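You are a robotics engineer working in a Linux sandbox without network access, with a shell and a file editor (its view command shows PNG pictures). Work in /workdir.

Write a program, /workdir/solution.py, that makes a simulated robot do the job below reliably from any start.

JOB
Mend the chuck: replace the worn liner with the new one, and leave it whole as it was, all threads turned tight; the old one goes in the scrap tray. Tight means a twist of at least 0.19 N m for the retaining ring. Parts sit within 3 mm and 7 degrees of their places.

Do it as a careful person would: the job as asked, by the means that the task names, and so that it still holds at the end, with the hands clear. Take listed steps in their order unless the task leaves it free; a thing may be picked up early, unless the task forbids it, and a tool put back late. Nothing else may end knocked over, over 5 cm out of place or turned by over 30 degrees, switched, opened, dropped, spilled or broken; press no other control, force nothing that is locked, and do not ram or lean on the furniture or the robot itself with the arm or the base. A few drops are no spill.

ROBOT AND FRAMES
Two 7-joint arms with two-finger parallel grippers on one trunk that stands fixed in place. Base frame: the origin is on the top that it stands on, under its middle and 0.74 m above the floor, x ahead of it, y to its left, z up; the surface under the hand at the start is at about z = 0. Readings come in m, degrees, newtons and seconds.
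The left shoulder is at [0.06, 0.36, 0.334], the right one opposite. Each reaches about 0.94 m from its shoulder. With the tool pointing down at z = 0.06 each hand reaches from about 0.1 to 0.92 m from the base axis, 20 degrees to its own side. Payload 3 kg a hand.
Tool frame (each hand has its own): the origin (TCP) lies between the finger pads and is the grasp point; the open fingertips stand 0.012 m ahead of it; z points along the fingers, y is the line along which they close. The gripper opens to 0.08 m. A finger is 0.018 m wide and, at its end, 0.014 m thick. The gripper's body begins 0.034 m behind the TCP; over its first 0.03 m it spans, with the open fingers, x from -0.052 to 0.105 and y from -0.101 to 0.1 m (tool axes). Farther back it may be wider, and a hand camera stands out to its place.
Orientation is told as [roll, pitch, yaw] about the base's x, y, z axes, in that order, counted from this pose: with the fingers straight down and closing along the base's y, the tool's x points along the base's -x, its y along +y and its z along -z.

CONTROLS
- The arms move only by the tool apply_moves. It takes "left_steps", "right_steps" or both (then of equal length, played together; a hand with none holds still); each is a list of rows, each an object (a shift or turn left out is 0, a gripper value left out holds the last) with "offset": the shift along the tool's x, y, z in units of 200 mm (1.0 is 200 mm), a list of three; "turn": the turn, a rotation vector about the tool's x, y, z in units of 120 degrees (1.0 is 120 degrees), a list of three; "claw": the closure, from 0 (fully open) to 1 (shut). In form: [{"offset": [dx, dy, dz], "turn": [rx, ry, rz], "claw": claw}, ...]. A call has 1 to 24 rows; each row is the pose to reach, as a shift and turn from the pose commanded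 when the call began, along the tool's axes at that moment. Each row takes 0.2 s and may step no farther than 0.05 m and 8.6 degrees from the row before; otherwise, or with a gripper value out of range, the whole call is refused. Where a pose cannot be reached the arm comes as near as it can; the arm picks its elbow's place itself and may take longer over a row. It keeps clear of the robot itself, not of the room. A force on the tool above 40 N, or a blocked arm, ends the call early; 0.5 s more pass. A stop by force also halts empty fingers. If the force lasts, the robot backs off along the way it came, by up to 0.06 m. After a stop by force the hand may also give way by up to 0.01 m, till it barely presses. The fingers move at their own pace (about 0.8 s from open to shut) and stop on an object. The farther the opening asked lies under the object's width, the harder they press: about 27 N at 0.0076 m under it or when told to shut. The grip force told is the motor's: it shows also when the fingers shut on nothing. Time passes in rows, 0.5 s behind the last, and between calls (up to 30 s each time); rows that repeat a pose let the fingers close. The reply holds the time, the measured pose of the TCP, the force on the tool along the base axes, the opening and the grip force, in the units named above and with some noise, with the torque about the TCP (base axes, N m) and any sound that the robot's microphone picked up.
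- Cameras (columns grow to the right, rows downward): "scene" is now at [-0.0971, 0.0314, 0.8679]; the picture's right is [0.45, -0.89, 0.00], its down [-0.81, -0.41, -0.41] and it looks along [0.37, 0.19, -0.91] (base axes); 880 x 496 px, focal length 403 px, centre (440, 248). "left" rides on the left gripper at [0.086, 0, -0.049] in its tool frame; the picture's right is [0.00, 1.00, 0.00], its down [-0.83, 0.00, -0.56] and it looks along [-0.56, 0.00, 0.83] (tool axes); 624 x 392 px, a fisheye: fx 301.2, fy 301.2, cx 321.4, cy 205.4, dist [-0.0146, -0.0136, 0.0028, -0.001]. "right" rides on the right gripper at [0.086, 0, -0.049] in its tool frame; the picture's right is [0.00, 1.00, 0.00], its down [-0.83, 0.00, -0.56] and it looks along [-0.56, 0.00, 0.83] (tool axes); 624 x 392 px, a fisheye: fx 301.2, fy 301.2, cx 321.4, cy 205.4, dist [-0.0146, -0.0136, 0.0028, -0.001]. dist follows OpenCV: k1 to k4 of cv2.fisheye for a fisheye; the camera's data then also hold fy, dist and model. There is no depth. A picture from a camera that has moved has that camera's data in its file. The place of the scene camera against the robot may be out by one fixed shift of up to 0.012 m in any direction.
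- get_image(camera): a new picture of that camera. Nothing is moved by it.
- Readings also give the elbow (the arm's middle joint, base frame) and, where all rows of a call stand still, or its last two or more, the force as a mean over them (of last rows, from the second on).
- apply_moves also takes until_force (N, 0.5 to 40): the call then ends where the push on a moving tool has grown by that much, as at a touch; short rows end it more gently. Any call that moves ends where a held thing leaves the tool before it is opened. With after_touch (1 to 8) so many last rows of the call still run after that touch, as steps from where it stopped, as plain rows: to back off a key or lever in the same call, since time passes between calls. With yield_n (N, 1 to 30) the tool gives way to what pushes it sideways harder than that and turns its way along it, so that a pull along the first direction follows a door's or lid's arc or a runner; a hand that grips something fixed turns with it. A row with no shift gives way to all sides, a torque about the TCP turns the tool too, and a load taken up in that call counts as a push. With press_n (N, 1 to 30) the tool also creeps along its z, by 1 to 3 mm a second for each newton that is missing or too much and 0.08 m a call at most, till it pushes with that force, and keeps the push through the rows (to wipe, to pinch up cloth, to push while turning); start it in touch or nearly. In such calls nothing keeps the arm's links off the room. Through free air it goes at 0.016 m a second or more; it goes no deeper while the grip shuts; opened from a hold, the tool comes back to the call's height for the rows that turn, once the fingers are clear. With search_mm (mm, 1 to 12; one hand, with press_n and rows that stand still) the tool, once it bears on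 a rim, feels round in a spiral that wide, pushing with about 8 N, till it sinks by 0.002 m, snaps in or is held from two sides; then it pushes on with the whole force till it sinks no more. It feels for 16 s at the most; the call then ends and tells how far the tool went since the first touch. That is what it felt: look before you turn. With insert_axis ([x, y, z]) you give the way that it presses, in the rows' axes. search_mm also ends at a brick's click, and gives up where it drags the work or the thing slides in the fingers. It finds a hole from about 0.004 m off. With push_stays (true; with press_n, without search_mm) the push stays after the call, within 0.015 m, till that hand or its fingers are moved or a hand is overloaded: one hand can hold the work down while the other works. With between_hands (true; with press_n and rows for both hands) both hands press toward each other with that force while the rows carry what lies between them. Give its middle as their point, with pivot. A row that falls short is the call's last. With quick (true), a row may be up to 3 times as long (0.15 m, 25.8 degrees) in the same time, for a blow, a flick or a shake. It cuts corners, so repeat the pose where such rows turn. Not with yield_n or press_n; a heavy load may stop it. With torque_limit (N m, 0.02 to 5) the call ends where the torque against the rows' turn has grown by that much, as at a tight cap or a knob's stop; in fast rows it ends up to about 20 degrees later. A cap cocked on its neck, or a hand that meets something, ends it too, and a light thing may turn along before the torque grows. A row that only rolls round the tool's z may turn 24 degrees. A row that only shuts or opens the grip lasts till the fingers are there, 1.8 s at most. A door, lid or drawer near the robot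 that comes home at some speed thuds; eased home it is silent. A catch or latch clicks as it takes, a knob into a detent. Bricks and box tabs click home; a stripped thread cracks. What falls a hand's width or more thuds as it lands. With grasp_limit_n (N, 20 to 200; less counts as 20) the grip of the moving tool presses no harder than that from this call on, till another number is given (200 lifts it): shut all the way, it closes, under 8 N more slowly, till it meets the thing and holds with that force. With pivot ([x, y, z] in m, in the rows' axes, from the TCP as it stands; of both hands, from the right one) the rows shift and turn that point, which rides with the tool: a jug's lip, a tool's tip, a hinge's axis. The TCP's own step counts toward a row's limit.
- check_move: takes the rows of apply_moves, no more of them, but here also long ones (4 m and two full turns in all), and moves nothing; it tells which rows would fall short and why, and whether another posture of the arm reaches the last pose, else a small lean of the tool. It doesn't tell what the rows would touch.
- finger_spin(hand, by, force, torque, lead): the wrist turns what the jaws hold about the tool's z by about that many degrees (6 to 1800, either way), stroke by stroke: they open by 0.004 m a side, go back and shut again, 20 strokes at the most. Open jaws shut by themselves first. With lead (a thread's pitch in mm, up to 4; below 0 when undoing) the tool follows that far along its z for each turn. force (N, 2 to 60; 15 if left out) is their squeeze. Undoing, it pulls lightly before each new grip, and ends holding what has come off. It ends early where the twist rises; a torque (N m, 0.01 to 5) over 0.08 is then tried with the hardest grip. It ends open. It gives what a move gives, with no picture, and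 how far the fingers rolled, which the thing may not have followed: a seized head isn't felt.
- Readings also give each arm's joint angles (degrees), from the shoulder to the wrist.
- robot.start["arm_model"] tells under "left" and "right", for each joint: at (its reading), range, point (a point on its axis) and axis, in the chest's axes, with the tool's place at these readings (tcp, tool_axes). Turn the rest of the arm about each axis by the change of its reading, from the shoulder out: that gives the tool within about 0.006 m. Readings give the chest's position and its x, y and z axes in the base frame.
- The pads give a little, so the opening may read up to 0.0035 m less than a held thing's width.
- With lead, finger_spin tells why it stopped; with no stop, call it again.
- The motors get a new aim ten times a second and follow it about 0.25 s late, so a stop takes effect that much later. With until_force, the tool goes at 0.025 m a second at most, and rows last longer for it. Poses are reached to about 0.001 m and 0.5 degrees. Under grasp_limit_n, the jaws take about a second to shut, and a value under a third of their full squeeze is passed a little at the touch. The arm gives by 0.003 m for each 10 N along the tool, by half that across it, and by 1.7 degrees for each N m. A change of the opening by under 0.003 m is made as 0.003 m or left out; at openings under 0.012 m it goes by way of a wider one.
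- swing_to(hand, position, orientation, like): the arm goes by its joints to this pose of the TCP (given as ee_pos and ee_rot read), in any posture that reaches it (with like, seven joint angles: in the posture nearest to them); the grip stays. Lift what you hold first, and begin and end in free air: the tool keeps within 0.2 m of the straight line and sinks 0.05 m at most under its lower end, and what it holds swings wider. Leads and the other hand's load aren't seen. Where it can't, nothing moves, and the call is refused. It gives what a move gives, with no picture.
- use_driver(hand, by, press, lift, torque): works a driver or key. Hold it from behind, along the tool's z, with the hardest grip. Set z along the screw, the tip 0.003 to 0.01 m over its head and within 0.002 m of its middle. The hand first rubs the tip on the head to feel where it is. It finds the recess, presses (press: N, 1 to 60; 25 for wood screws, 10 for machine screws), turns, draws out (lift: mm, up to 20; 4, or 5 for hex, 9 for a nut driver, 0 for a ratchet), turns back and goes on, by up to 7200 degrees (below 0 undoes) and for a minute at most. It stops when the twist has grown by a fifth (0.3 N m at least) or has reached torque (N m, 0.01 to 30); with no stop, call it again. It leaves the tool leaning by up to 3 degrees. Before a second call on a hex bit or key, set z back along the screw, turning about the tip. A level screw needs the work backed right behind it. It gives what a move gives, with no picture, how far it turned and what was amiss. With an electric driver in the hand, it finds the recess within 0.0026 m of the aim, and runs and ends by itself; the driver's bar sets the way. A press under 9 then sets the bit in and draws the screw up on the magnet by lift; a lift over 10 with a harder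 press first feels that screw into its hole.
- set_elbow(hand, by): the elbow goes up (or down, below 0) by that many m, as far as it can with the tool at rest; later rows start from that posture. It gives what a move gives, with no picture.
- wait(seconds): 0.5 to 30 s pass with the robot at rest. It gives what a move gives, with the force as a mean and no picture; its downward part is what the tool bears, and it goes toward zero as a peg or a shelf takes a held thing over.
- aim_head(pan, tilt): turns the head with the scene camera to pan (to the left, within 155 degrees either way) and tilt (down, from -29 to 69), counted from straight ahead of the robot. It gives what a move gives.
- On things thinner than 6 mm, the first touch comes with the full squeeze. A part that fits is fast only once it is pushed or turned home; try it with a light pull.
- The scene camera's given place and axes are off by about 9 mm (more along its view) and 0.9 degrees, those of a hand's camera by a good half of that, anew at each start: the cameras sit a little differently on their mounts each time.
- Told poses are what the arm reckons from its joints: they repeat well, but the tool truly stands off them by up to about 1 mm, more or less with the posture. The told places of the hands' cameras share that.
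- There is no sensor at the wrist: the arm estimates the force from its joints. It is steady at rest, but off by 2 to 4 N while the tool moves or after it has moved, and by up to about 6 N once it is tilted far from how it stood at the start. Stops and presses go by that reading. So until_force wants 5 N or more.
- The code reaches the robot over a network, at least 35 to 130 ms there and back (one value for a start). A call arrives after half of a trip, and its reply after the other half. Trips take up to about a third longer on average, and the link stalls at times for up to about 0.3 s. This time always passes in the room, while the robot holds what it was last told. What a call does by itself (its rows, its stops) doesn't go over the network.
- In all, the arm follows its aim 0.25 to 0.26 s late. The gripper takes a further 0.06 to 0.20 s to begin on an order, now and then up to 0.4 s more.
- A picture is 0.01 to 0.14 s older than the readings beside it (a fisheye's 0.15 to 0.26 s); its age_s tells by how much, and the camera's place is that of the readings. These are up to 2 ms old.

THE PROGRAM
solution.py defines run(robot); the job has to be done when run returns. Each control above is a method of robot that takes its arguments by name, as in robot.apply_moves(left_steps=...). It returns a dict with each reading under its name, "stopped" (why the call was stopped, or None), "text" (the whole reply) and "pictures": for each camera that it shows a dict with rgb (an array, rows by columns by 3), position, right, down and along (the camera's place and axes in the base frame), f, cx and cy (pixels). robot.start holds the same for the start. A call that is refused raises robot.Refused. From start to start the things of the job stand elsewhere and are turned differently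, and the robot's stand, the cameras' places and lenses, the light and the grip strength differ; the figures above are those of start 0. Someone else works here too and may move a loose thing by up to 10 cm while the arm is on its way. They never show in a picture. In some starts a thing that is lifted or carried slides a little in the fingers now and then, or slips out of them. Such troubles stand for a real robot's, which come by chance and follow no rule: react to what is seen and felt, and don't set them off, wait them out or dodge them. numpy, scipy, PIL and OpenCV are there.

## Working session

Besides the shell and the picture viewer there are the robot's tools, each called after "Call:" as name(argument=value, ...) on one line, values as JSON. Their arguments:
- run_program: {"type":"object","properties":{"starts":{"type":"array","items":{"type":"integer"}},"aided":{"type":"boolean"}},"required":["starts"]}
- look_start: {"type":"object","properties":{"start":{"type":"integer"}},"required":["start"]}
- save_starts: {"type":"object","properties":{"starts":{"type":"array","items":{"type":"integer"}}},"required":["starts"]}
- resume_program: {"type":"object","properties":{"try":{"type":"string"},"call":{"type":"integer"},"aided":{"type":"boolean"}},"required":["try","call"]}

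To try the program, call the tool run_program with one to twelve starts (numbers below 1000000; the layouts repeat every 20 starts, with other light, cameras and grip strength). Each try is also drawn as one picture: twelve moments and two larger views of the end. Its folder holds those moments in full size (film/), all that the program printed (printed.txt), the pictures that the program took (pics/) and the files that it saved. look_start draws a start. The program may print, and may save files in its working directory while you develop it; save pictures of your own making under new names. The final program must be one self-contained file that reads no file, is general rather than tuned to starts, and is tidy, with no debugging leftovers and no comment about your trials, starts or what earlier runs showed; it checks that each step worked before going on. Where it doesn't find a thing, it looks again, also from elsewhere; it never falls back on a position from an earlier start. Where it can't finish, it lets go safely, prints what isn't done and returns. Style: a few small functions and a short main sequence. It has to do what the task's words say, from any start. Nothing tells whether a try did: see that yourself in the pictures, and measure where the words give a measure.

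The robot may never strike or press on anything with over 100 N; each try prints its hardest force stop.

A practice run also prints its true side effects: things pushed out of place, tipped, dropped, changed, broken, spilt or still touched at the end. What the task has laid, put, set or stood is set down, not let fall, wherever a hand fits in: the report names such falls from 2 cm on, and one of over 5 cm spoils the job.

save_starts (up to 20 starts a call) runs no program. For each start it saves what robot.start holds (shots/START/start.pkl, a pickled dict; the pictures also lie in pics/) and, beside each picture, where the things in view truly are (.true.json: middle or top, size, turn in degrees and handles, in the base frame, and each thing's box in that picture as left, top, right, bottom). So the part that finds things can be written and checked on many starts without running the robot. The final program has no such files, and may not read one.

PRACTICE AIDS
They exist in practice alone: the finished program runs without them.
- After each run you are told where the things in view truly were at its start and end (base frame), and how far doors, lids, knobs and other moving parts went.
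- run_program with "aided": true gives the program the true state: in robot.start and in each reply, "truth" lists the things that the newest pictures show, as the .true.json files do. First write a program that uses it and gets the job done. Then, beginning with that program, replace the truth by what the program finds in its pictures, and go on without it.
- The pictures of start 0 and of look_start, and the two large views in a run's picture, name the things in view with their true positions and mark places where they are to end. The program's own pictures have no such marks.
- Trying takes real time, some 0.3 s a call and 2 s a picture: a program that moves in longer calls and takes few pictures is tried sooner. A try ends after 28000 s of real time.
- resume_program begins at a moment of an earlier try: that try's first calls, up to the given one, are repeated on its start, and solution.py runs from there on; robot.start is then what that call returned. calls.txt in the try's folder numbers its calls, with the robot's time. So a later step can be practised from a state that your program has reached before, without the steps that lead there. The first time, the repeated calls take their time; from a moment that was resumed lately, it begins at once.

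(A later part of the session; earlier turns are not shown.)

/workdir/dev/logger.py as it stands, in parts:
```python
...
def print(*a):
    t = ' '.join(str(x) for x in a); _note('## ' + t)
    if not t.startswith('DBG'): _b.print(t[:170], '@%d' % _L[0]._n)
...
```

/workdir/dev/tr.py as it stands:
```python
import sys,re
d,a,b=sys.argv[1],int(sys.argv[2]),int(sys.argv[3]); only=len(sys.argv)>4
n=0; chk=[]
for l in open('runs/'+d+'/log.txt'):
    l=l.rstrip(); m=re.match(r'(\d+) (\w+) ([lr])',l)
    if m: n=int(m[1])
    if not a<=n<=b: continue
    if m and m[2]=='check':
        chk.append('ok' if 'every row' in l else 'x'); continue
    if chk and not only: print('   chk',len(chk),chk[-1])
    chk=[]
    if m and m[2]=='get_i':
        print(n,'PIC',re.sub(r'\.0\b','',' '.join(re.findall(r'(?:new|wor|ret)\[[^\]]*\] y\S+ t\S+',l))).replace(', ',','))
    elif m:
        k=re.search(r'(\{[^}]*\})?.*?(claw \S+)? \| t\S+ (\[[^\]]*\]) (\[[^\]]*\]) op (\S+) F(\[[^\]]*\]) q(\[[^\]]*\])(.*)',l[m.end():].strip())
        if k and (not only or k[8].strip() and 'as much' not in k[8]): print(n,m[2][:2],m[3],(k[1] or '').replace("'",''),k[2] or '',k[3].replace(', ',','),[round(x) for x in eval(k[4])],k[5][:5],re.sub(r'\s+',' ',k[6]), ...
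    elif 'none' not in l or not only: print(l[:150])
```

```bash
cd /workdir; python3 dev/tr.py 029_start17 230 620 x | cut -c1-170 | head -120
```

```text
240 PIC new[0.23,0.01,0.073] y-90 t0 ret[0.183,0.081,0.015] y103 t180 wor[0.224,0.216,0.017] y-90 t0
243 PIC new[0.23,0.01,0.073] y-90 t0 ret[0.183,0.081,0.015] y103 t180 wor[0.224,0.216,0.017] y-90 t0
246 PIC new[0.23,0.01,0.073] y-90 t0 ret[0.183,0.081,0.015] y103 t180 wor[0.224,0.216,0.017] y-90 t0
   SURVEY new liner [0.23   0.0097 0.0723] yaw-28.8 lean0
249 PIC new[0.23,0.01,0.073] y-90 t0 ret[0.183,0.081,0.015] y103 t180 wor[0.224,0.216,0.017] y-90 t0
## DBG flange 0.3 1.0
   LOOK ring [0.1823 0.0815 0.0145] yaw-176.1 lean180 moved 2.9
257 PIC new[0.23,0.01,0.073] y-90 t0 ret[0.183,0.081,0.015] y103 t180 wor[0.224,0.216,0.017] y-90 t0
## DBG flange 0.2 1.0
   LOOK ring [0.1811 0.0819 0.0167] yaw-170.9 lean175 moved 2.5
271 PIC new[0.23,0.01,0.073] y-90 t0 ret[0.392,0.258,0.07] y-103 t109 wor[0.224,0.216,0.017] y-90 t0
278 PIC new[0.23,0.01,0.073] y-90 t0 ret[0.381,0.258,0.028] y-119 t90 wor[0.224,0.216,0.017] y-90 t0
   LOOK ring [0.3791 0.2567 0.0279] yaw-30.2 lean90 moved 13.7
297 PIC new[0.23,0.01,0.073] y-90 t0 ret[0.381,0.258,0.028] y-119 t90 wor[0.224,0.216,0.017] y-90 t0
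## DBG flange 0.2 -0.0
   LOOK ring [0.3786 0.2591 0.0279] yaw-29.1 lean90 moved 2.4
304 PIC new[0.23,0.01,0.073] y-90 t0 ret[0.369,0.259,0.069] y-120 t90 wor[0.224,0.216,0.017] y-90 t0
312 PIC new[0.23,0.01,0.073] y-90 t0 ret[0.373,0.264,0.028] y-120 t90 wor[0.224,0.216,0.017] y-90 t0
   LOOK ring [0.3714 0.2634 0.0279] yaw-28.9 lean90 moved 4.6
331 PIC new[0.23,0.01,0.073] y-90 t0 ret[0.373,0.264,0.028] y-120 t90 wor[0.224,0.216,0.017] y-90 t0
## DBG flange 0.3 -0.0
   LOOK ring [0.3705 0.2653 0.0279] yaw-29.7 lean90 moved 2.1
338 PIC new[0.23,0.01,0.073] y-90 t0 ret[0.369,0.259,0.069] y-121 t90 wor[0.224,0.216,0.017] y-90 t0
346 PIC new[0.23,0.01,0.073] y-90 t0 ret[0.368,0.256,0.028] y-121 t90 wor[0.224,0.216,0.017] y-90 t0
   LOOK ring [0.3666 0.2555 0.0279] yaw-30.7 lean90 moved 4.9
365 PIC new[0.23,0.01,0.073] y-90 t0 ret[0.368,0.256,0.028] y-121 t90 wor[0.224,0.216,0.017] y-90 t0
## DBG flange 0.3 -0.0
   LOOK ring [0.3652 0.258  0.0279] yaw-30.0 lean90 moved 2.8
372 PIC new[0.23,0.01,0.073] y-90 t0 ret[0.37,0.258,0.069] y-120 t90 wor[0.224,0.216,0.017] y-90 t0
380 PIC new[0.23,0.01,0.073] y-90 t0 ret[0.361,0.244,0.028] y-121 t90 wor[0.224,0.216,0.017] y-90 t0
   LOOK ring [0.3599 0.2431 0.0279] yaw-30.8 lean90 moved 18.8
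399 PIC new[0.23,0.01,0.073] y-90 t0 ret[0.361,0.244,0.028] y-121 t90 wor[0.224,0.216,0.017] y-90 t0
## DBG flange 0.5 -0.0
   LOOK ring [0.3597 0.2448 0.0279] yaw-30.4 lean90 moved 1.7
406 PIC new[0.23,0.01,0.073] y-90 t0 ret[0.346,0.234,0.069] y-120 t90 wor[0.224,0.216,0.017] y-90 t0
414 PIC new[0.23,0.01,0.073] y-90 t0 ret[0.348,0.236,0.028] y-120 t90 wor[0.224,0.216,0.017] y-90 t0
   LOOK ring [0.3457 0.2361 0.0279] yaw-29.5 lean90 moved 1.3
432 PIC new[0.23,0.01,0.073] y-90 t0 ret[0.348,0.236,0.028] y-120 t90 wor[0.224,0.216,0.017] y-90 t0
## DBG flange 0.5 0.0
   LOOK ring [0.3453 0.2377 0.0279] yaw-29.2 lean90 moved 1.6
439 PIC new[0.23,0.01,0.073] y-90 t0 ret[0.371,0.258,0.069] y-120 t90 wor[0.224,0.216,0.017] y-90 t0
447 PIC new[0.23,0.01,0.073] y-90 t0 ret[0.372,0.262,0.028] y-120 t90 wor[0.224,0.216,0.017] y-90 t0
   LOOK ring [0.3713 0.261  0.0279] yaw-29.8 lean90 moved 3.5
466 PIC new[0.23,0.01,0.073] y-90 t0 ret[0.372,0.262,0.028] y-120 t90 wor[0.224,0.216,0.017] y-90 t0
## DBG flange 0.3 -0.0
   LOOK ring [0.3699 0.2631 0.0279] yaw-29.9 lean90 moved 2.5
473 PIC new[0.23,0.01,0.073] y-90 t0 ret[0.369,0.259,0.069] y-120 t90 wor[0.224,0.216,0.017] y-90 t0
481 PIC new[0.23,0.01,0.073] y-90 t0 ret[0.362,0.247,0.028] y-121 t90 wor[0.224,0.216,0.017] y-90 t0
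   LOOK ring [0.3611 0.2458 0.0279] yaw-31.0 lean90 moved 15.4
500 PIC new[0.23,0.01,0.073] y-90 t0 ret[0.362,0.247,0.028] y-121 t90 wor[0.224,0.216,0.017] y-90 t0
## DBG flange 0.4 0.0
   LOOK ring [0.3598 0.2485 0.0279] yaw-30.7 lean90 moved 3.0
507 PIC new[0.23,0.01,0.073] y-90 t0 ret[0.371,0.258,0.069] y-120 t90 wor[0.224,0.216,0.017] y-90 t0
515 PIC new[0.23,0.01,0.073] y-90 t0 ret[0.369,0.257,0.028] y-120 t90 wor[0.224,0.216,0.017] y-90 t0
   LOOK ring [0.3678 0.2559 0.0279] yaw-28.8 lean90 moved 4.7
534 PIC new[0.23,0.01,0.073] y-90 t0 ret[0.369,0.257,0.028] y-120 t90 wor[0.224,0.216,0.017] y-90 t0
## DBG flange 0.4 -0.0
   LOOK ring [0.3666 0.2582 0.0279] yaw-30.1 lean90 moved 2.6
541 PIC new[0.23,0.01,0.073] y-90 t0 ret[0.369,0.258,0.069] y-121 t90 wor[0.224,0.216,0.017] y-90 t0
549 PIC new[0.23,0.01,0.073] y-90 t0 ret[0.376,0.269,0.028] y-121 t90 wor[0.224,0.216,0.017] y-90 t0
   LOOK ring [0.374  0.268  0.0279] yaw-29.3 lean90 moved 10.2
568 PIC new[0.23,0.01,0.073] y-90 t0 ret[0.376,0.269,0.028] y-121 t90 wor[0.224,0.216,0.017] y-90 t0
## DBG flange 0.3 -0.0
   LOOK ring [0.3736 0.2699 0.0279] yaw-31.3 lean90 moved 2.0
575 PIC new[0.23,0.01,0.073] y-90 t0 ret[0.371,0.259,0.069] y-121 t90 wor[0.224,0.216,0.017] y-90 t0
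583 PIC new[0.23,0.01,0.073] y-90 t0 ret[0.385,0.283,0.028] y-120 t90 wor[0.224,0.216,0.017] y-90 t0
   LOOK ring [0.3841 0.2825 0.0279] yaw-30.3 lean90 moved 27.0
592 PIC new[0.23,0.01,0.073] y-90 t0 ret[0.385,0.283,0.028] y-120 t90 wor[0.224,0.216,0.017] y-90 t0
   LOOK ring [0.3843 0.2825 0.0279] yaw-31.9 lean90 moved 0.2
602 PIC new[0.23,0.01,0.073] y-90 t0 ret[0.392,0.261,0.068] y179 t33 wor[0.224,0.216,0.017] y-90 t0
609 PIC new[0.23,0.01,0.073] y-90 t0 ret[0.384,0.269,0.015] y-179 t0 wor[0.224,0.216,0.017] y-90 t0
## DBG flange 8.9 1.0
   LOOK ring [0.384  0.2675 0.0145] yaw-0.9 lean0 moved 15.8
615 PIC new[0.23,0.01,0.073] y-90 t0 ret[0.384,0.269,0.015] y-179 t0 wor[0.224,0.216,0.017] y-90 t0
## DBG flange 5.8 1.0
   LOOK ring [0.3831 0.2692 0.0145] yaw-2.6 lean0 moved 1.9
```

```bash
cd /workdir; for s in 9 10 14; do echo == $s; grep -n "^## " runs/029_start$s/log.txt | grep -v DBG | cut -c1-120 | head -8; grep "LOOK" runs/029_start$s/log.txt | tail -2; python3 - <<E
import pickle,glob
f=sorted(glob.glob('runs/029_start$s/shot*.pkl'))
d=pickle.load(open(f[0],'rb'))
for t in d['truth']: print(t['name'],t.get('centre'),t.get('size'),t.get('yaw'),t.get('tilt'))
d=pickle.load(open(f[-1],'rb'))
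for t in d['truth']: print('  end',t['name'],t.get('centre'),t.get('yaw'),t.get('tilt'))
E
done; ls runs/029_start9 | head -20
```

```text
== 9
90:## take_ring_off: DROP ring
121:## scrap_worn_liner: DROP worn liner
184:## fit_new_liner: DROP new liner
215:## fit_new_liner: neither hand can get at the new liner
241:## fit_new_liner: neither hand can get at the new liner
267:## fit_new_liner: neither hand can get at the new liner
293:## fit_new_liner: neither hand can get at the new liner
319:## fit_new_liner: neither hand can get at the new liner
   LOOK new liner [0.491  0.0354 0.017 ] yaw33.5 lean90 moved 0.7
   LOOK new liner [0.4908 0.0341 0.017 ] yaw34.7 lean90 moved 1.3
new liner [0.411, -0.063, 0.013] [0.034, 0.039, 0.026] 45.0 0
retaining ring [0.33, -0.09, 0.077] [0.056, 0.056, 0.029] -90.0 0
worn liner [0.33, -0.09, 0.073] [0.034, 0.039, 0.026] -90.0 0
scrap tray None [0.124, 0.094] -98.0 None
  end new liner [0.49, 0.033, 0.017] -57.0 90
  end retaining ring [0.379, 0.007, 0.015] 11.0 180
  end worn liner [0.243, 0.144, 0.017] 0.0 0
  end scrap tray None -98.0 None
  end leaflet [0.601, 0.005, 0.133] -99.0 0
  end scrap tray [0.242, 0.145, 0.014] -98.0 0
== 10
90:## take_ring_off: DROP ring
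112:## take_ring_off: DROP ring
132:## take_ring_off: the ring slipped out of the fingers
186:## scrap_worn_liner: DROP worn liner
278:## fit_new_liner: DROP new liner
301:## fit_new_liner: neither hand can get at the new liner
327:## fit_new_liner: neither hand can get at the new liner
353:## fit_new_liner: neither hand can get at the new liner
   LOOK new liner [ 0.4458 -0.0895  0.017 ] yaw-99.8 lean90 moved 0.0
   LOOK new liner [ 0.4457 -0.0897  0.017 ] yaw-100.7 lean90 moved 0.2
new liner [0.416, -0.13, 0.013] [0.034, 0.039, 0.026] -176.0 0
retaining ring [0.33, -0.14, 0.077] [0.056, 0.056, 0.029] -90.0 0
worn liner [0.33, -0.14, 0.073] [0.034, 0.039, 0.026] -90.0 0
scrap tray None [0.124, 0.094] -65.0 None
  end new liner [0.445, -0.091, 0.017] 169.0 90
  end retaining ring [0.232, -0.035, 0.015] -25.0 0
  end worn liner [0.341, 0.084, 0.017] 58.0 0
  end scrap tray None -65.0 None
  end leaflet [0.579, -0.18, 0.133] -90.0 0
  end scrap tray [0.335, 0.084, 0.014] -65.0 0
== 14
83:## take_ring_off: DROP ring
110:## scrap_worn_liner: DROP worn liner
161:## fit_new_liner: DROP new liner
257:## screw_ring_on: neither hand can get at the ring
283:## screw_ring_on: neither hand can get at the ring
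309:## screw_ring_on: neither hand can get at the ring
335:## screw_ring_on: neither hand can get at the ring
361:## screw_ring_on: neither hand can get at the ring
   LOOK ring [0.4495 0.1416 0.0279] yaw-79.0 lean90 moved 0.2
   LOOK ring [0.4494 0.1414 0.0279] yaw-79.2 lean90 moved 0.2
new liner [0.271, -0.155, 0.013] [0.034, 0.039, 0.026] 140.0 0
retaining ring [0.33, 0.01, 0.077] [0.056, 0.056, 0.029] -90.0 0
worn liner [0.33, 0.01, 0.073] [0.034, 0.039, 0.026] -90.0 0
scrap tray None [0.124, 0.094] -53.0 None
  end new liner [0.33, 0.01, 0.073] 30.0 0
  end retaining ring [0.448, 0.142, 0.028] -168.0 90
  end worn liner [0.206, 0.201, 0.017] -149.0 0
  end scrap tray None -53.0 None
  end leaflet [0.585, 0.047, 0.133] -80.0 0
  end scrap tray [0.204, 0.2, 0.014] -53.0 0
calls.txt
film
film.png
log.txt
pics
printed.txt
shot006.pkl
shot011.pkl
shot014.pkl
shot017.pkl
shot025.pkl
shot028.pkl
shot031.pkl
shot034.pkl
shot089.pkl
shot092.pkl
shot095.pkl
shot098.pkl
shot119.pkl
shot133.pkl
```

View /workdir/runs/029_start9/film.png

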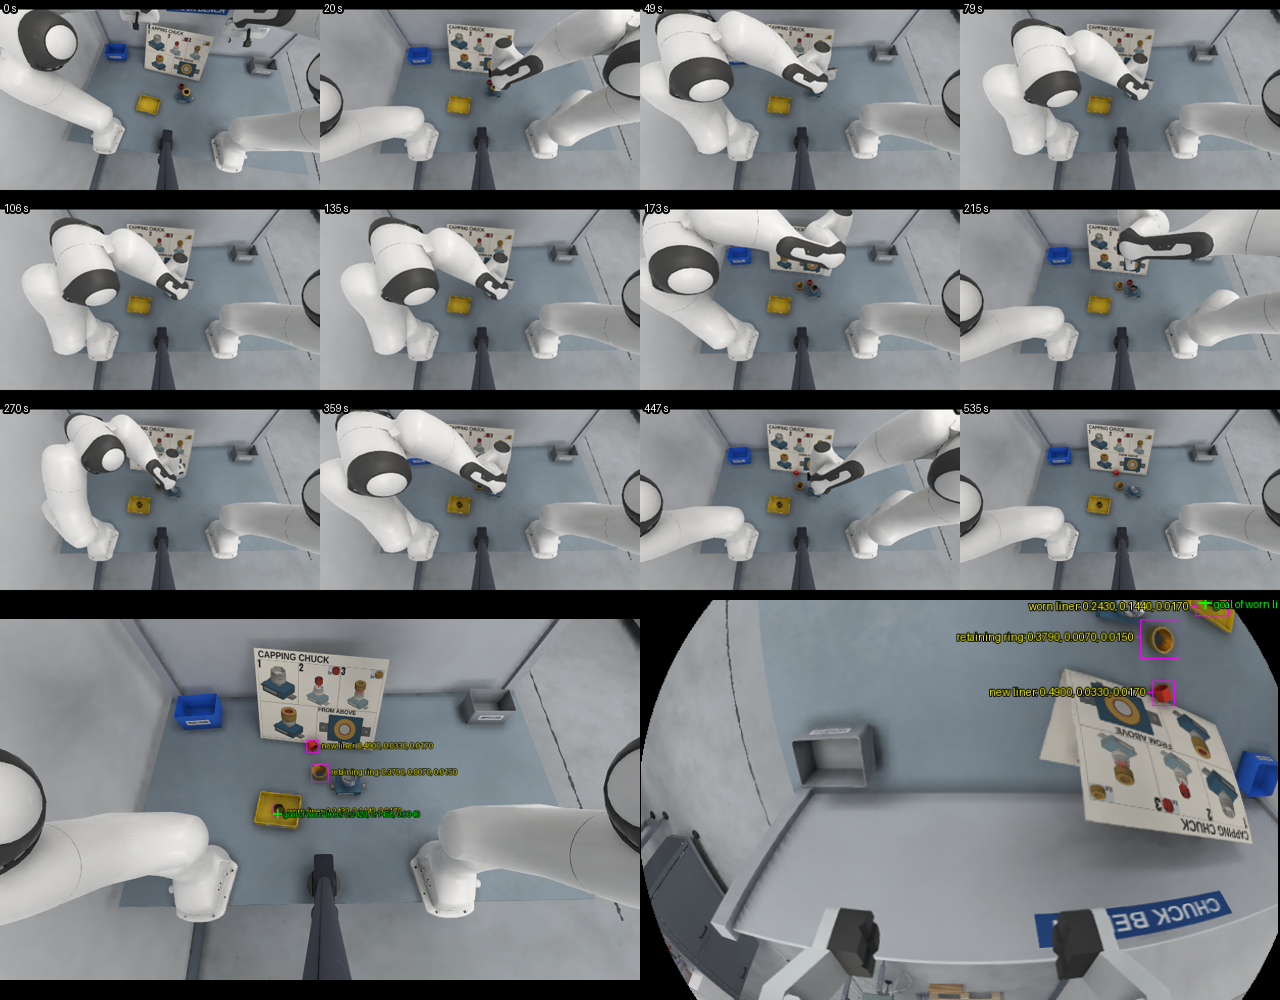

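```bash
cd /workdir; python3 dev/tr.py 029_start13 160 300 | cut -c1-200 | head -70; echo; python3 dev/tr.py 029_start8 195 235 | cut -c1-220
```

```text
160 PIC new[0.301,0.033,0.013] y59 t0 ret[0.276,-0.161,0.015] y81 t0 wor[0.214,0.213,0.017] y-30 t0
   LOOK new liner [0.3015 0.0324 0.013 ] yaw-1.1 lean0 moved 1.0
161 ap l   [0.3016,0.0323,0.078] [0, 0, -151] 0.058 [-1 0 -1] [ 47 10 6 154 -4 16 -95] 
162 ap l {until_force: 9}  [0.3022,0.0322,0.0232] [0, 0, -151] 0.058 [ 0 -2 1] [ 49 21 3 152 -8 8 -92] 
163 ap l  claw 1.00 [0.3021,0.0322,0.0235] [0, 0, -151] 0.023 [-1 2 9] [ 49 21 3 152 -8 8 -92] 
164 ap l {until_force: 15}  [0.302,0.0323,0.0436] [0, 0, -151] 0.023 [ 0 -1 -1] [ 50 17 3 153 -5 10 -94] 
165 ap l  claw 0.00 [0.2541,-0.0158,0.1086] [0, 0, -131] 0.079 [ 0 0 -1] [ 57 6 6 152 -2 22 -66] 
## fit_new_liner: DROP new liner
166 ap l  claw 0.03 [0.2542,-0.0157,0.1086] [0, 0, -131] 0.079 [ 0 0 -1] [ 57 6 6 152 -2 22 -67] 
   chk 1 ok
168 ap l   [0.2539,-0.0155,0.1197] [0, 0, -108] 0.079 [ 0 -1 -2] [ 58 4 4 152 -1 24 -44] 
169 PIC new[0.333,0.075,0.017] y63 t90 ret[0.276,-0.161,0.015] y81 t0 wor[0.214,0.213,0.017] y-30 t0
   LOOK new liner none
   chk 1 ok
171 ap l   [0.2542,-0.0156,0.1204] [0, 0, 22] 0.079 [ 0 -1 -1] [ 62 4 0 152 0 24 85] 
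172 PIC new[0.333,0.075,0.017] y63 t90 ret[0.276,-0.161,0.015] y81 t0 wor[0.214,0.213,0.017] y-30 t0
   LOOK new liner [0.3344 0.0741 0.017 ] yaw152.8 lean90 moved 120.5
173 ap l   [0.2594,-0.0901,0.1724] [0, 0, -111] 0.079 [-1 -1 -1] [ 52 5 13 139 -2 36 -44] 
174 ap l   [0.2595,-0.0901,0.3304] [0, 0, -111] 0.079 [ 2 -1 0] [ 52 -10 14 130 3 60 -47] 
   chk 1 ok
178 ap r   [0.2298,-0.0408,0.1497] [0, 0, 107] 0.058 [ 1 2 -1] [ 60 -10 2 163 1 27 -46] 
   chk 1 ok
180 ap r  claw 0.26 [0.23,-0.0406,0.1497] [0, 0, 107] 0.058 [ 1 2 -1] [ 60 -10 2 163 1 27 -46] 
181 ap r   [0.3278,0.0684,0.0745] [0, -13, -20] 0.058 [ 1 1 -1] [100 26 -37 137 6 21 81] 
182 ap r   [0.3329,0.0748,0.0744] [0, -14, -27] 0.058 [0 1 0] [102 28 -38 134 8 24 87] 
183 ap r   [0.3329,0.0748,0.0745] [0, -14, -27] 0.058 [0 1 0] [102 28 -38 134 8 24 87] 
184 PIC new[0.333,0.075,0.017] y63 t90 ret[0.276,-0.161,0.015] y81 t0 wor[0.214,0.213,0.017] y-30 t0
   LOOK new liner [0.3324 0.0747 0.017 ] yaw152.5 lean90 moved 2.1
185 ap r   [0.331,0.0756,0.0743] [0, -14, -27] 0.058 [1 1 0] [103 29 -40 134 10 24 86] 
186 ap r {until_force: 9}  [0.3313,0.0755,0.0199] [0, -14, -27] 0.058 [0 1 0] [ 97 36 -32 132 14 18 84] 
187 ap r  claw 1.00 [0.3312,0.0754,0.02] [0, -14, -27] 0.025 [ 0 2 -1] [ 97 36 -32 132 14 19 84] 
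188 ap r {until_force: 15}  [0.3308,0.0757,0.0396] [0, -14, -27] 0.025 [ 0 0 -3] [ 99 34 -34 133 12 21 84] 
## fit_new_liner: there is no place to set the new liner down
189 ap r {until_force: 12}  [0.3306,0.0754,0.0593] [0, -14, -27] 0.025 [ 2 0 -3] [101 31 -37 134 11 23 85] 
   chk 1 ok
191 ap r   [0.3445,0.0625,0.0642] [0, 0, -30] 0.025 [ 0 1 -2] [ 83 25 -24 134 24 25 69] 
192 PIC new[0.348,0.06,0.06] y68 t78 ret[0.276,-0.161,0.015] y81 t0 wor[0.214,0.213,0.017] y-30 t0
   LOOK ring none
   LOOK worn liner none
   LOOK scrap tray none
   chk 1 ok
194 ap r   [0.3445,0.0624,0.064] [0, 0, -30] 0.025 [ 0 1 -2] [ 83 25 -24 134 24 25 69] 
195 ap r {until_force: 5}  [0.3446,0.0624,0.0229] [0, 0, -30] 0.025 [0 3 1] [ 79 31 -19 132 29 20 66]  STOP 16 (right hand): F changed by as much as was asked
196 ap r  claw 0.26 [0.3446,0.0624,0.0229] [0, 0, -30] 0.059 [0 3 0] [ 79 31 -19 132 29 20 66] 
197 ap r  claw 0.03 [0.3446,0.0624,0.0228] [0, 0, -30] 0.078 [0 3 0] [ 79 31 -19 132 29 20 66] 
198 ap r   [0.2647,0.0127,0.0974] [0, 0, 99] 0.078 [ 1 2 -2] [ 60 8 2 152 -1 20 -37] 
199 ap r   [0.2594,0.0096,0.3297] [0, 0, 106] 0.078 [0 2 0] [ 60 -22 2 142 1 60 -45] 
   chk 1 ok
203 ap l   [0.3442,0.0627,0.1202] [0, 0, -91] 0.079 [-1 -2 -1] [ 50 2 -4 154 0 23 -45] 
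204 PIC new[0.345,0.062,0.017] y61 t90 ret[0.276,-0.161,0.015] y81 t0 wor[0.214,0.213,0.017] y-30 t0
   LOOK new liner [0.3452 0.0624 0.017 ] yaw149.8 lean90 moved 2.7
205 ap l   [0.2601,-0.0896,0.3301] [0, 0, -111] 0.079 [ 2 -1 -2] [ 62 -9 4 129 1 60 -46] 
   chk 1 ok
209 ap r   [0.2302,-0.0416,0.1502] [0, 0, 107] 0.078 [1 2 0] [ 60 -11 2 163 1 28 -45] 
   chk 1 ok
211 ap r  claw 0.26 [0.2303,-0.0416,0.1501] [0, 0, 107] 0.059 [1 2 0] [ 60 -11 2 163 1 28 -45] 
212 ap r   [0.3386,0.0564,0.0756] [0, -13, -23] 0.059 [ 0 0 -1] [ 99 26 -37 138 5 21 83] 
213 ap r   [0.3447,0.062,0.0753] [0, -14, -30] 0.059 [0 1 0] [100 28 -39 135 6 24 89] 
214 ap r   [0.3433,0.0631,0.0753] [0, -14, -30] 0.059 [1 0 0] [100 28 -39 135 6 24 89] 
215 PIC new[0.345,0.062,0.017] y61 t90 ret[0.276,-0.161,0.015] y81 t0 wor[0.214,0.213,0.017] y-30 t0
   LOOK new liner [0.3449 0.0616 0.017 ] yaw-29.8 lean90 moved 0.9
216 ap r   [0.3437,0.0622,0.0753] [0, -14, -30] 0.059 [0 0 0] [100 28 -39 135 6 24 89] 
217 ap r {until_force: 9}  [0.3438,0.0617,0.0205] [0, -14, -30] 0.059 [-1 1 0] [ 94 35 -31 133 11 18 88] 
218 ap r  claw 1.00 [0.3437,0.0618,0.0205] [0, -14, -30] 0.025 [-1 1 1] [ 94 35 -31 133 11 18 87] 
219 ap r {until_force: 15}  [0.344,0.0621,0.0403] [0, -14, -30] 0.025 [ 0 1 -3] [ 96 32 -34 134 9 20 88] 
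## fit_new_liner: there is no place to set the new liner down
220 ap r {until_force: 12}  [0.3437,0.0619,0.0609] [0, -14, -30] 0.025 [ 1 1 -2] [ 98 30 -36 135 7 22 89] 
   chk 1 ok
222 ap r   [0.3454,0.0614,0.0652] [0, 0, -30] 0.025 [0 2 0] [ 80 24 -22 134 21 25 71] 
223 PIC new[0.345,0.062,0.062] y67 t78 ret[0.276,-0.161,0.015] y81 t0 wor[0.214,0.213,0.017] y-30 t0

195 ap l  claw 1.00 [0.2849,-0.2358,0.0233] [0, 0, -134] 0.023 [-1 2 2] [ 63 43 6 105 -7 33 -60] 
196 ap l {until_force: 15}  [0.2846,-0.2352,0.0431] [0, 0, -134] 0.023 [-1 1 0] [ 63 40 6 106 -7 34 -60] 
197 ap l  claw 0.00 [0.3301,-0.09,0.1078] [0, 0, -121] 0.080 [ 0 -1 0] [ 55 18 4 133 -2 29 -61] 
## fit_new_liner: DROP new liner
198 ap l  claw 0.03 [0.3301,-0.09,0.1079] [0, 0, -121] 0.080 [ 1 -1 0] [ 55 18 4 133 -2 29 -61] 
   chk 1 ok
200 ap l   [0.3298,-0.0894,0.1497] [0, 0, -104] 0.080 [0 0 0] [ 57 12 2 133 -1 35 -45] 
201 PIC new[0.329,-0.091,0.083] y83 t39 ret[0.412,0.075,0.028] y-101 t90 wor[0.225,0.078,0.017] y-90 t180
   LOOK new liner [ 0.3302 -0.0867  0.0836] yaw26.9 lean0 moved 70.7
   chk 1 ok
203 ap l   [0.3298,-0.0895,0.1495] [0, 0, -104] 0.080 [-1 0 0] [ 57 12 2 133 -1 35 -45] 
   chk 1 ok
205 ap l  claw 0.26 [0.3298,-0.0895,0.1495] [0, 0, -104] 0.058 [0 0 1] [ 57 12 2 133 -1 35 -45] 
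206 ap l   [0.3311,-0.0867,0.1484] [0, 0, -123] 0.058 [0 0 0] [ 54 12 5 133 -2 34 -64] 
207 ap l   [0.3299,-0.0869,0.1484] [0, 0, -123] 0.058 [0 0 0] [ 54 12 5 133 -2 34 -63] 
208 PIC new[0.329,-0.091,0.083] y83 t39 ret[0.412,0.075,0.028] y-101 t90 wor[0.225,0.078,0.017] y-90 t180
   LOOK new liner [ 0.3308 -0.0877  0.0835] yaw24.0 lean0 moved 1.2
209 ap l   [0.3298,-0.0875,0.148] [0, 0, -123] 0.058 [0 0 0] [ 54 12 5 133 -2 34 -63] 
210 ap l {until_force: 9}  [0.3304,-0.0878,0.0929] [0, 0, -123] 0.058 [0 0 1] [ 56 20 2 133 -2 27 -63] 
211 ap l  claw 1.00 [0.3304,-0.0878,0.093] [0, 0, -123] 0.023 [0 0 1] [ 56 20 2 133 -2 27 -63] 
212 ap l {until_force: 15}  [0.3303,-0.0876,0.1137] [0, 0, -123] 0.023 [0 0 0] [ 56 17 3 133 -2 30 -63] 
   chk 1 ok
214 ap l   [0.3438,-0.2353,0.0634] [0, 0, -120] 0.023 [-1 1 0] [ 62 41 2 101 -2 38 -54] 
215 PIC new[0.341,-0.239,0.05] y98 t43 ret[0.412,0.075,0.028] y-101 t90 wor[0.225,0.078,0.017] y-90 t180
   LOOK ring none
   LOOK worn liner none
   LOOK scrap tray none
   chk 1 ok
217 ap l   [0.3438,-0.2353,0.0635] [0, 0, -120] 0.023 [-1 1 0] [ 62 41 2 101 -2 38 -54] 
218 ap l {until_force: 5}  [0.3435,-0.2358,0.0358] [0, 0, -120] 0.023 [0 0 3] [ 62 44 2 100 -2 36 -54]  STOP 12 (left hand): F changed by as much as was asked
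219 ap l {until_force: 7}  [0.3436,-0.2359,0.0357] [0, 0, -120] 0.023 [0 1 3] [ 62 44 2 100 -2 36 -54]  STOP 3 (left hand): F changed by as much as was asked
## fit_new_liner: something is under the new liner
220 ap l {until_force: 12}  [0.3433,-0.2355,0.0556] [0, 0, -120] 0.023 [ 0 1 -1] [ 62 42 3 101 -3 38 -54] 
   chk 1 ok
222 ap l   [0.3431,-0.235,0.0638] [0, 0, -120] 0.023 [0 1 0] [ 62 41 3 101 -3 38 -54] 
223 PIC new[0.341,-0.239,0.05] y98 t43 ret[0.412,0.075,0.028] y-101 t90 wor[0.225,0.078,0.017] y-90 t180
   LOOK ring none
   LOOK worn liner none
   LOOK scrap tray none
   chk 1 ok
225 ap l   [0.3431,-0.235,0.0637] [0, 0, -120] 0.023 [0 1 0] [ 62 41 3 101 -3 38 -54] 
226 ap l {until_force: 5}  [0.3434,-0.2358,0.0357] [0, 0, -120] 0.023 [-1 0 2] [ 62 44 3 100 -3 36 -54]  STOP 12 (left hand): F changed by as much as was asked
227 ap l {until_force: 7}  [0.3435,-0.2359,0.0356] [0, 0, -120] 0.023 [-1 0 2] [ 62 44 3 100 -3 36 -54]  STOP 3 (left hand): F changed by as much as was asked
## put: something is under the new liner
228 ap l {until_force: 5}  [0.3435,-0.2361,0.0356] [0, 0, -120] 0.023 [-1 0 2] [ 62 44 3 100 -3 36 -54]  STOP 3 (left hand): F changed by as much as was asked
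229 ap l  claw 0.03 [0.3435,-0.236,0.0355] [0, 0, -120] 0.078 [-1 0 1] [ 62 44 3 100 -3 36 -54] 
   chk 1 ok
231 ap l   [0.3303,-0.0875,0.1495] [0, 0, -104] 0.078 [0 0 0] [ 57 12 2 133 -1 35 -45] 
232 PIC new[0.334,-0.252,0.013] y90 t0 ret[0.412,0.075,0.028] y-101 t90 wor[0.225,0.078,0.017] y-90 t180
   LOOK new liner [ 0.3322 -0.2512  0.013 ] yaw31.6 lean0 moved 178.0
   chk 1 ok
234 ap l  claw 0.26 [0.3301,-0.0878,0.1493] [0, 0, -104] 0.059 [0 0 0] [ 57 12 2 133 -1 35 -44] 
235 ap l   [0.331,-0.2511,0.0782] [0, 0, -118] 0.059 [0 1 1] [ 62 40 4 99 -4 41 -50] 
```

```bash
cd /workdir; cat dev/crops.py; grep -l "new\[[^]]*\] y[^ ]* t180" runs/02[89]*/log.txt; grep -o "^[0-9]* get_i\|wor\[[^]]*\] y[^ ]* t[0-9]*" runs/029_start8/log.txt | paste - - | head -40 | tr '\n' ';'
```

```text
import sys,pickle,cv2,numpy as np
exec(open('dev/p1_base.py').read()); exec(open('dev/p2_vision.py').read())
def proj(pic,P):
    A=np.array([pic[k] for k in('right','down','along')]); l=(np.atleast_2d(P)-pic['position'])@A.T
    r=np.hypot(l[:,0],l[:,1]); th=np.arctan2(r,l[:,2]); d=th*np.polyval([*pic['dist'][::-1],1],th**2)
    return np.c_[pic['cx']+pic['f']*d*l[:,0]/r,pic['cy']+pic['fy']*d*l[:,1]/r]
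if __name__=='__main__':
    name=sys.argv[1]; ims=[]
    for f in sys.argv[2:]:
        r,n=f.split(':'); d=pickle.load(open('runs/%s/shot%03d.pkl'%(r,int(n)),'rb'))
        t=[x for x in d['truth'] if x['name'].startswith(name)][0]; u,v=proj(d['pic'],np.array(t['centre']))[0].astype(int)
        im=cv2.copyMakeBorder(d['pic']['rgb'],100,100,100,100,0)[v+10:v+190,u+10:u+190]
        im=cv2.resize(im,(320,320),interpolation=cv2.INTER_CUBIC)[:,:,::-1].copy()
        cv2.putText(im,'%s y%d t%d'%(f[4:],t['yaw'],t['tilt']),(4,14),0,0.45,(0,255,255),1); ims.append(im)
    while len(ims)%4: ims.append(ims[0]*0)
    cv2.imwrite('/tmp/a.png',np.vstack([np.hstack(ims[k:k+4]) for k in range(0,len(ims),4)]))
runs/028_start2/log.txt
6 get_i	wor[0.33, -0.09, 0.073] y-90.0 t0;11 get_i	wor[0.33, -0.09, 0.073] y-90.0 t0;14 get_i	wor[0.33, -0.09, 0.073] y-90.0 t0;17 get_i	wor[0.33, -0.09, 0.073] y-90.0 t0;25 get_i	wor[0.33, -0.09, 0.073] y-90.0 t0;28 get_i	wor[0.33, -0.09, 0.073] y-90.0 t0;31 get_i	wor[0.33, -0.09, 0.073] y-90.0 t0;34 get_i	wor[0.33, -0.09, 0.073] y-90.0 t0;89 get_i	wor[0.33, -0.09, 0.073] y-90.0 t0;126 get_i	wor[0.33, -0.09, 0.073] y-91.0 t0;129 get_i	wor[0.33, -0.09, 0.073] y-91.0 t0;132 get_i	wor[0.33, -0.09, 0.073] y-91.0 t0;135 get_i	wor[0.33, -0.09, 0.073] y-91.0 t0;156 get_i	164 get_i;171 get_i	wor[0.219, 0.082, 0.055] y-90.0 t180;178 get_i	wor[0.225, 0.078, 0.017] y-90.0 t180;181 get_i	wor[0.225, 0.078, 0.017] y-90.0 t180;187 get_i	wor[0.225, 0.078, 0.017] y-90.0 t180;192 get_i	wor[0.225, 0.078, 0.017] y-90.0 t180;201 get_i	wor[0.225, 0.078, 0.017] y-90.0 t180;208 get_i	wor[0.225, 0.078, 0.017] y-90.0 t180;215 get_i	wor[0.225, 0.078, 0.017] y-90.0 t180;223 get_i	wor[0.225, 0.078, 0.017] y-90.0 t180;232 get_i	wor[0.225, 0.078, 0.017] y-90.0 t180;237 get_i	wor[0.225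, 0.078, 0.017] y-90.0 t180;249 get_i	wor[0.225, 0.078, 0.017] y-90.0 t180;252 get_i	wor[0.225, 0.078, 0.017] y-90.0 t180;255 get_i	wor[0.225, 0.078, 0.017] y-90.0 t180;258 get_i	wor[0.225, 0.078, 0.017] y-90.0 t180;269 get_i	wor[0.225, 0.078, 0.017] y-90.0 t180;277 get_i	wor[0.225, 0.078, 0.017] y-90.0 t180;288 get_i	wor[0.225, 0.078, 0.017] y-90.0 t180;293 get_i	wor[0.225, 0.078, 0.017] y-90.0 t180;310 get_i	wor[0.225, 0.078, 0.017] y-90.0 t180;313 get_i	wor[0.225, 0.078, 0.017] y-90.0 t180;316 get_i	wor[0.225, 0.078, 0.017] y-90.0 t180;
```

```bash
cd /workdir; grep "get_i" runs/028_start2/log.txt | grep -o "^[0-9]* get_i\|new\[[^]]*\] y[^ ]* t[0-9]*" | tr '\n' ' ' | sed 's/ get_i//g' | cut -c1-2500
```

```text
6 new[0.21, -0.113, 0.013] y-5.0 t0 11 new[0.21, -0.113, 0.013] y-5.0 t0 14 new[0.21, -0.113, 0.013] y-5.0 t0 17 new[0.21, -0.113, 0.013] y-5.0 t0 25 new[0.21, -0.113, 0.013] y-5.0 t0 28 new[0.21, -0.113, 0.013] y-5.0 t0 31 new[0.21, -0.113, 0.013] y-5.0 t0 34 new[0.21, -0.113, 0.013] y-5.0 t0 86 new[0.21, -0.113, 0.013] y-5.0 t0 94 new[0.21, -0.113, 0.013] y-5.0 t0 97 new[0.21, -0.113, 0.013] y-5.0 t0 100 new[0.21, -0.113, 0.013] y-5.0 t0 121 new[0.21, -0.113, 0.013] y-5.0 t0 135 new[0.21, -0.113, 0.013] y-5.0 t0 142 new[0.21, -0.113, 0.013] y-5.0 t0 145 new[0.21, -0.113, 0.013] y-5.0 t0 151 new[0.21, -0.113, 0.013] y-5.0 t0 156 new[0.21, -0.113, 0.013] y-5.0 t0 165 new[0.265, -0.134, 0.013] y88.0 t180 170 new[0.265, -0.134, 0.013] y88.0 t180 181 new[0.33, -0.09, 0.073] y90.0 t180 184 new[0.33, -0.09, 0.073] y90.0 t180 187 new[0.33, -0.09, 0.073] y90.0 t180 190 new[0.33, -0.09, 0.073] y90.0 t180 195 new[0.33, -0.09, 0.073] y90.0 t180 212 new[0.33, -0.09, 0.073] y90.0 t180 215 new[0.33, -0.09, 0.073] y90.0 t180 218 new[0.33, -0.09, 0.073] y90.0 t180 
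```

```bash
cd /workdir; python3 dev/crops.py new 028_start2:156 028_start2:151 028_start2:165 028_start2:170 028_start2:181 028_start2:184 029_start17:240 029_start17:243; python3 -c "
import cv2,json
im=cv2.imread('/workdir/start0/pics/000_scene.png'); print(im.shape)"
```

```text
(496, 880, 3)
```

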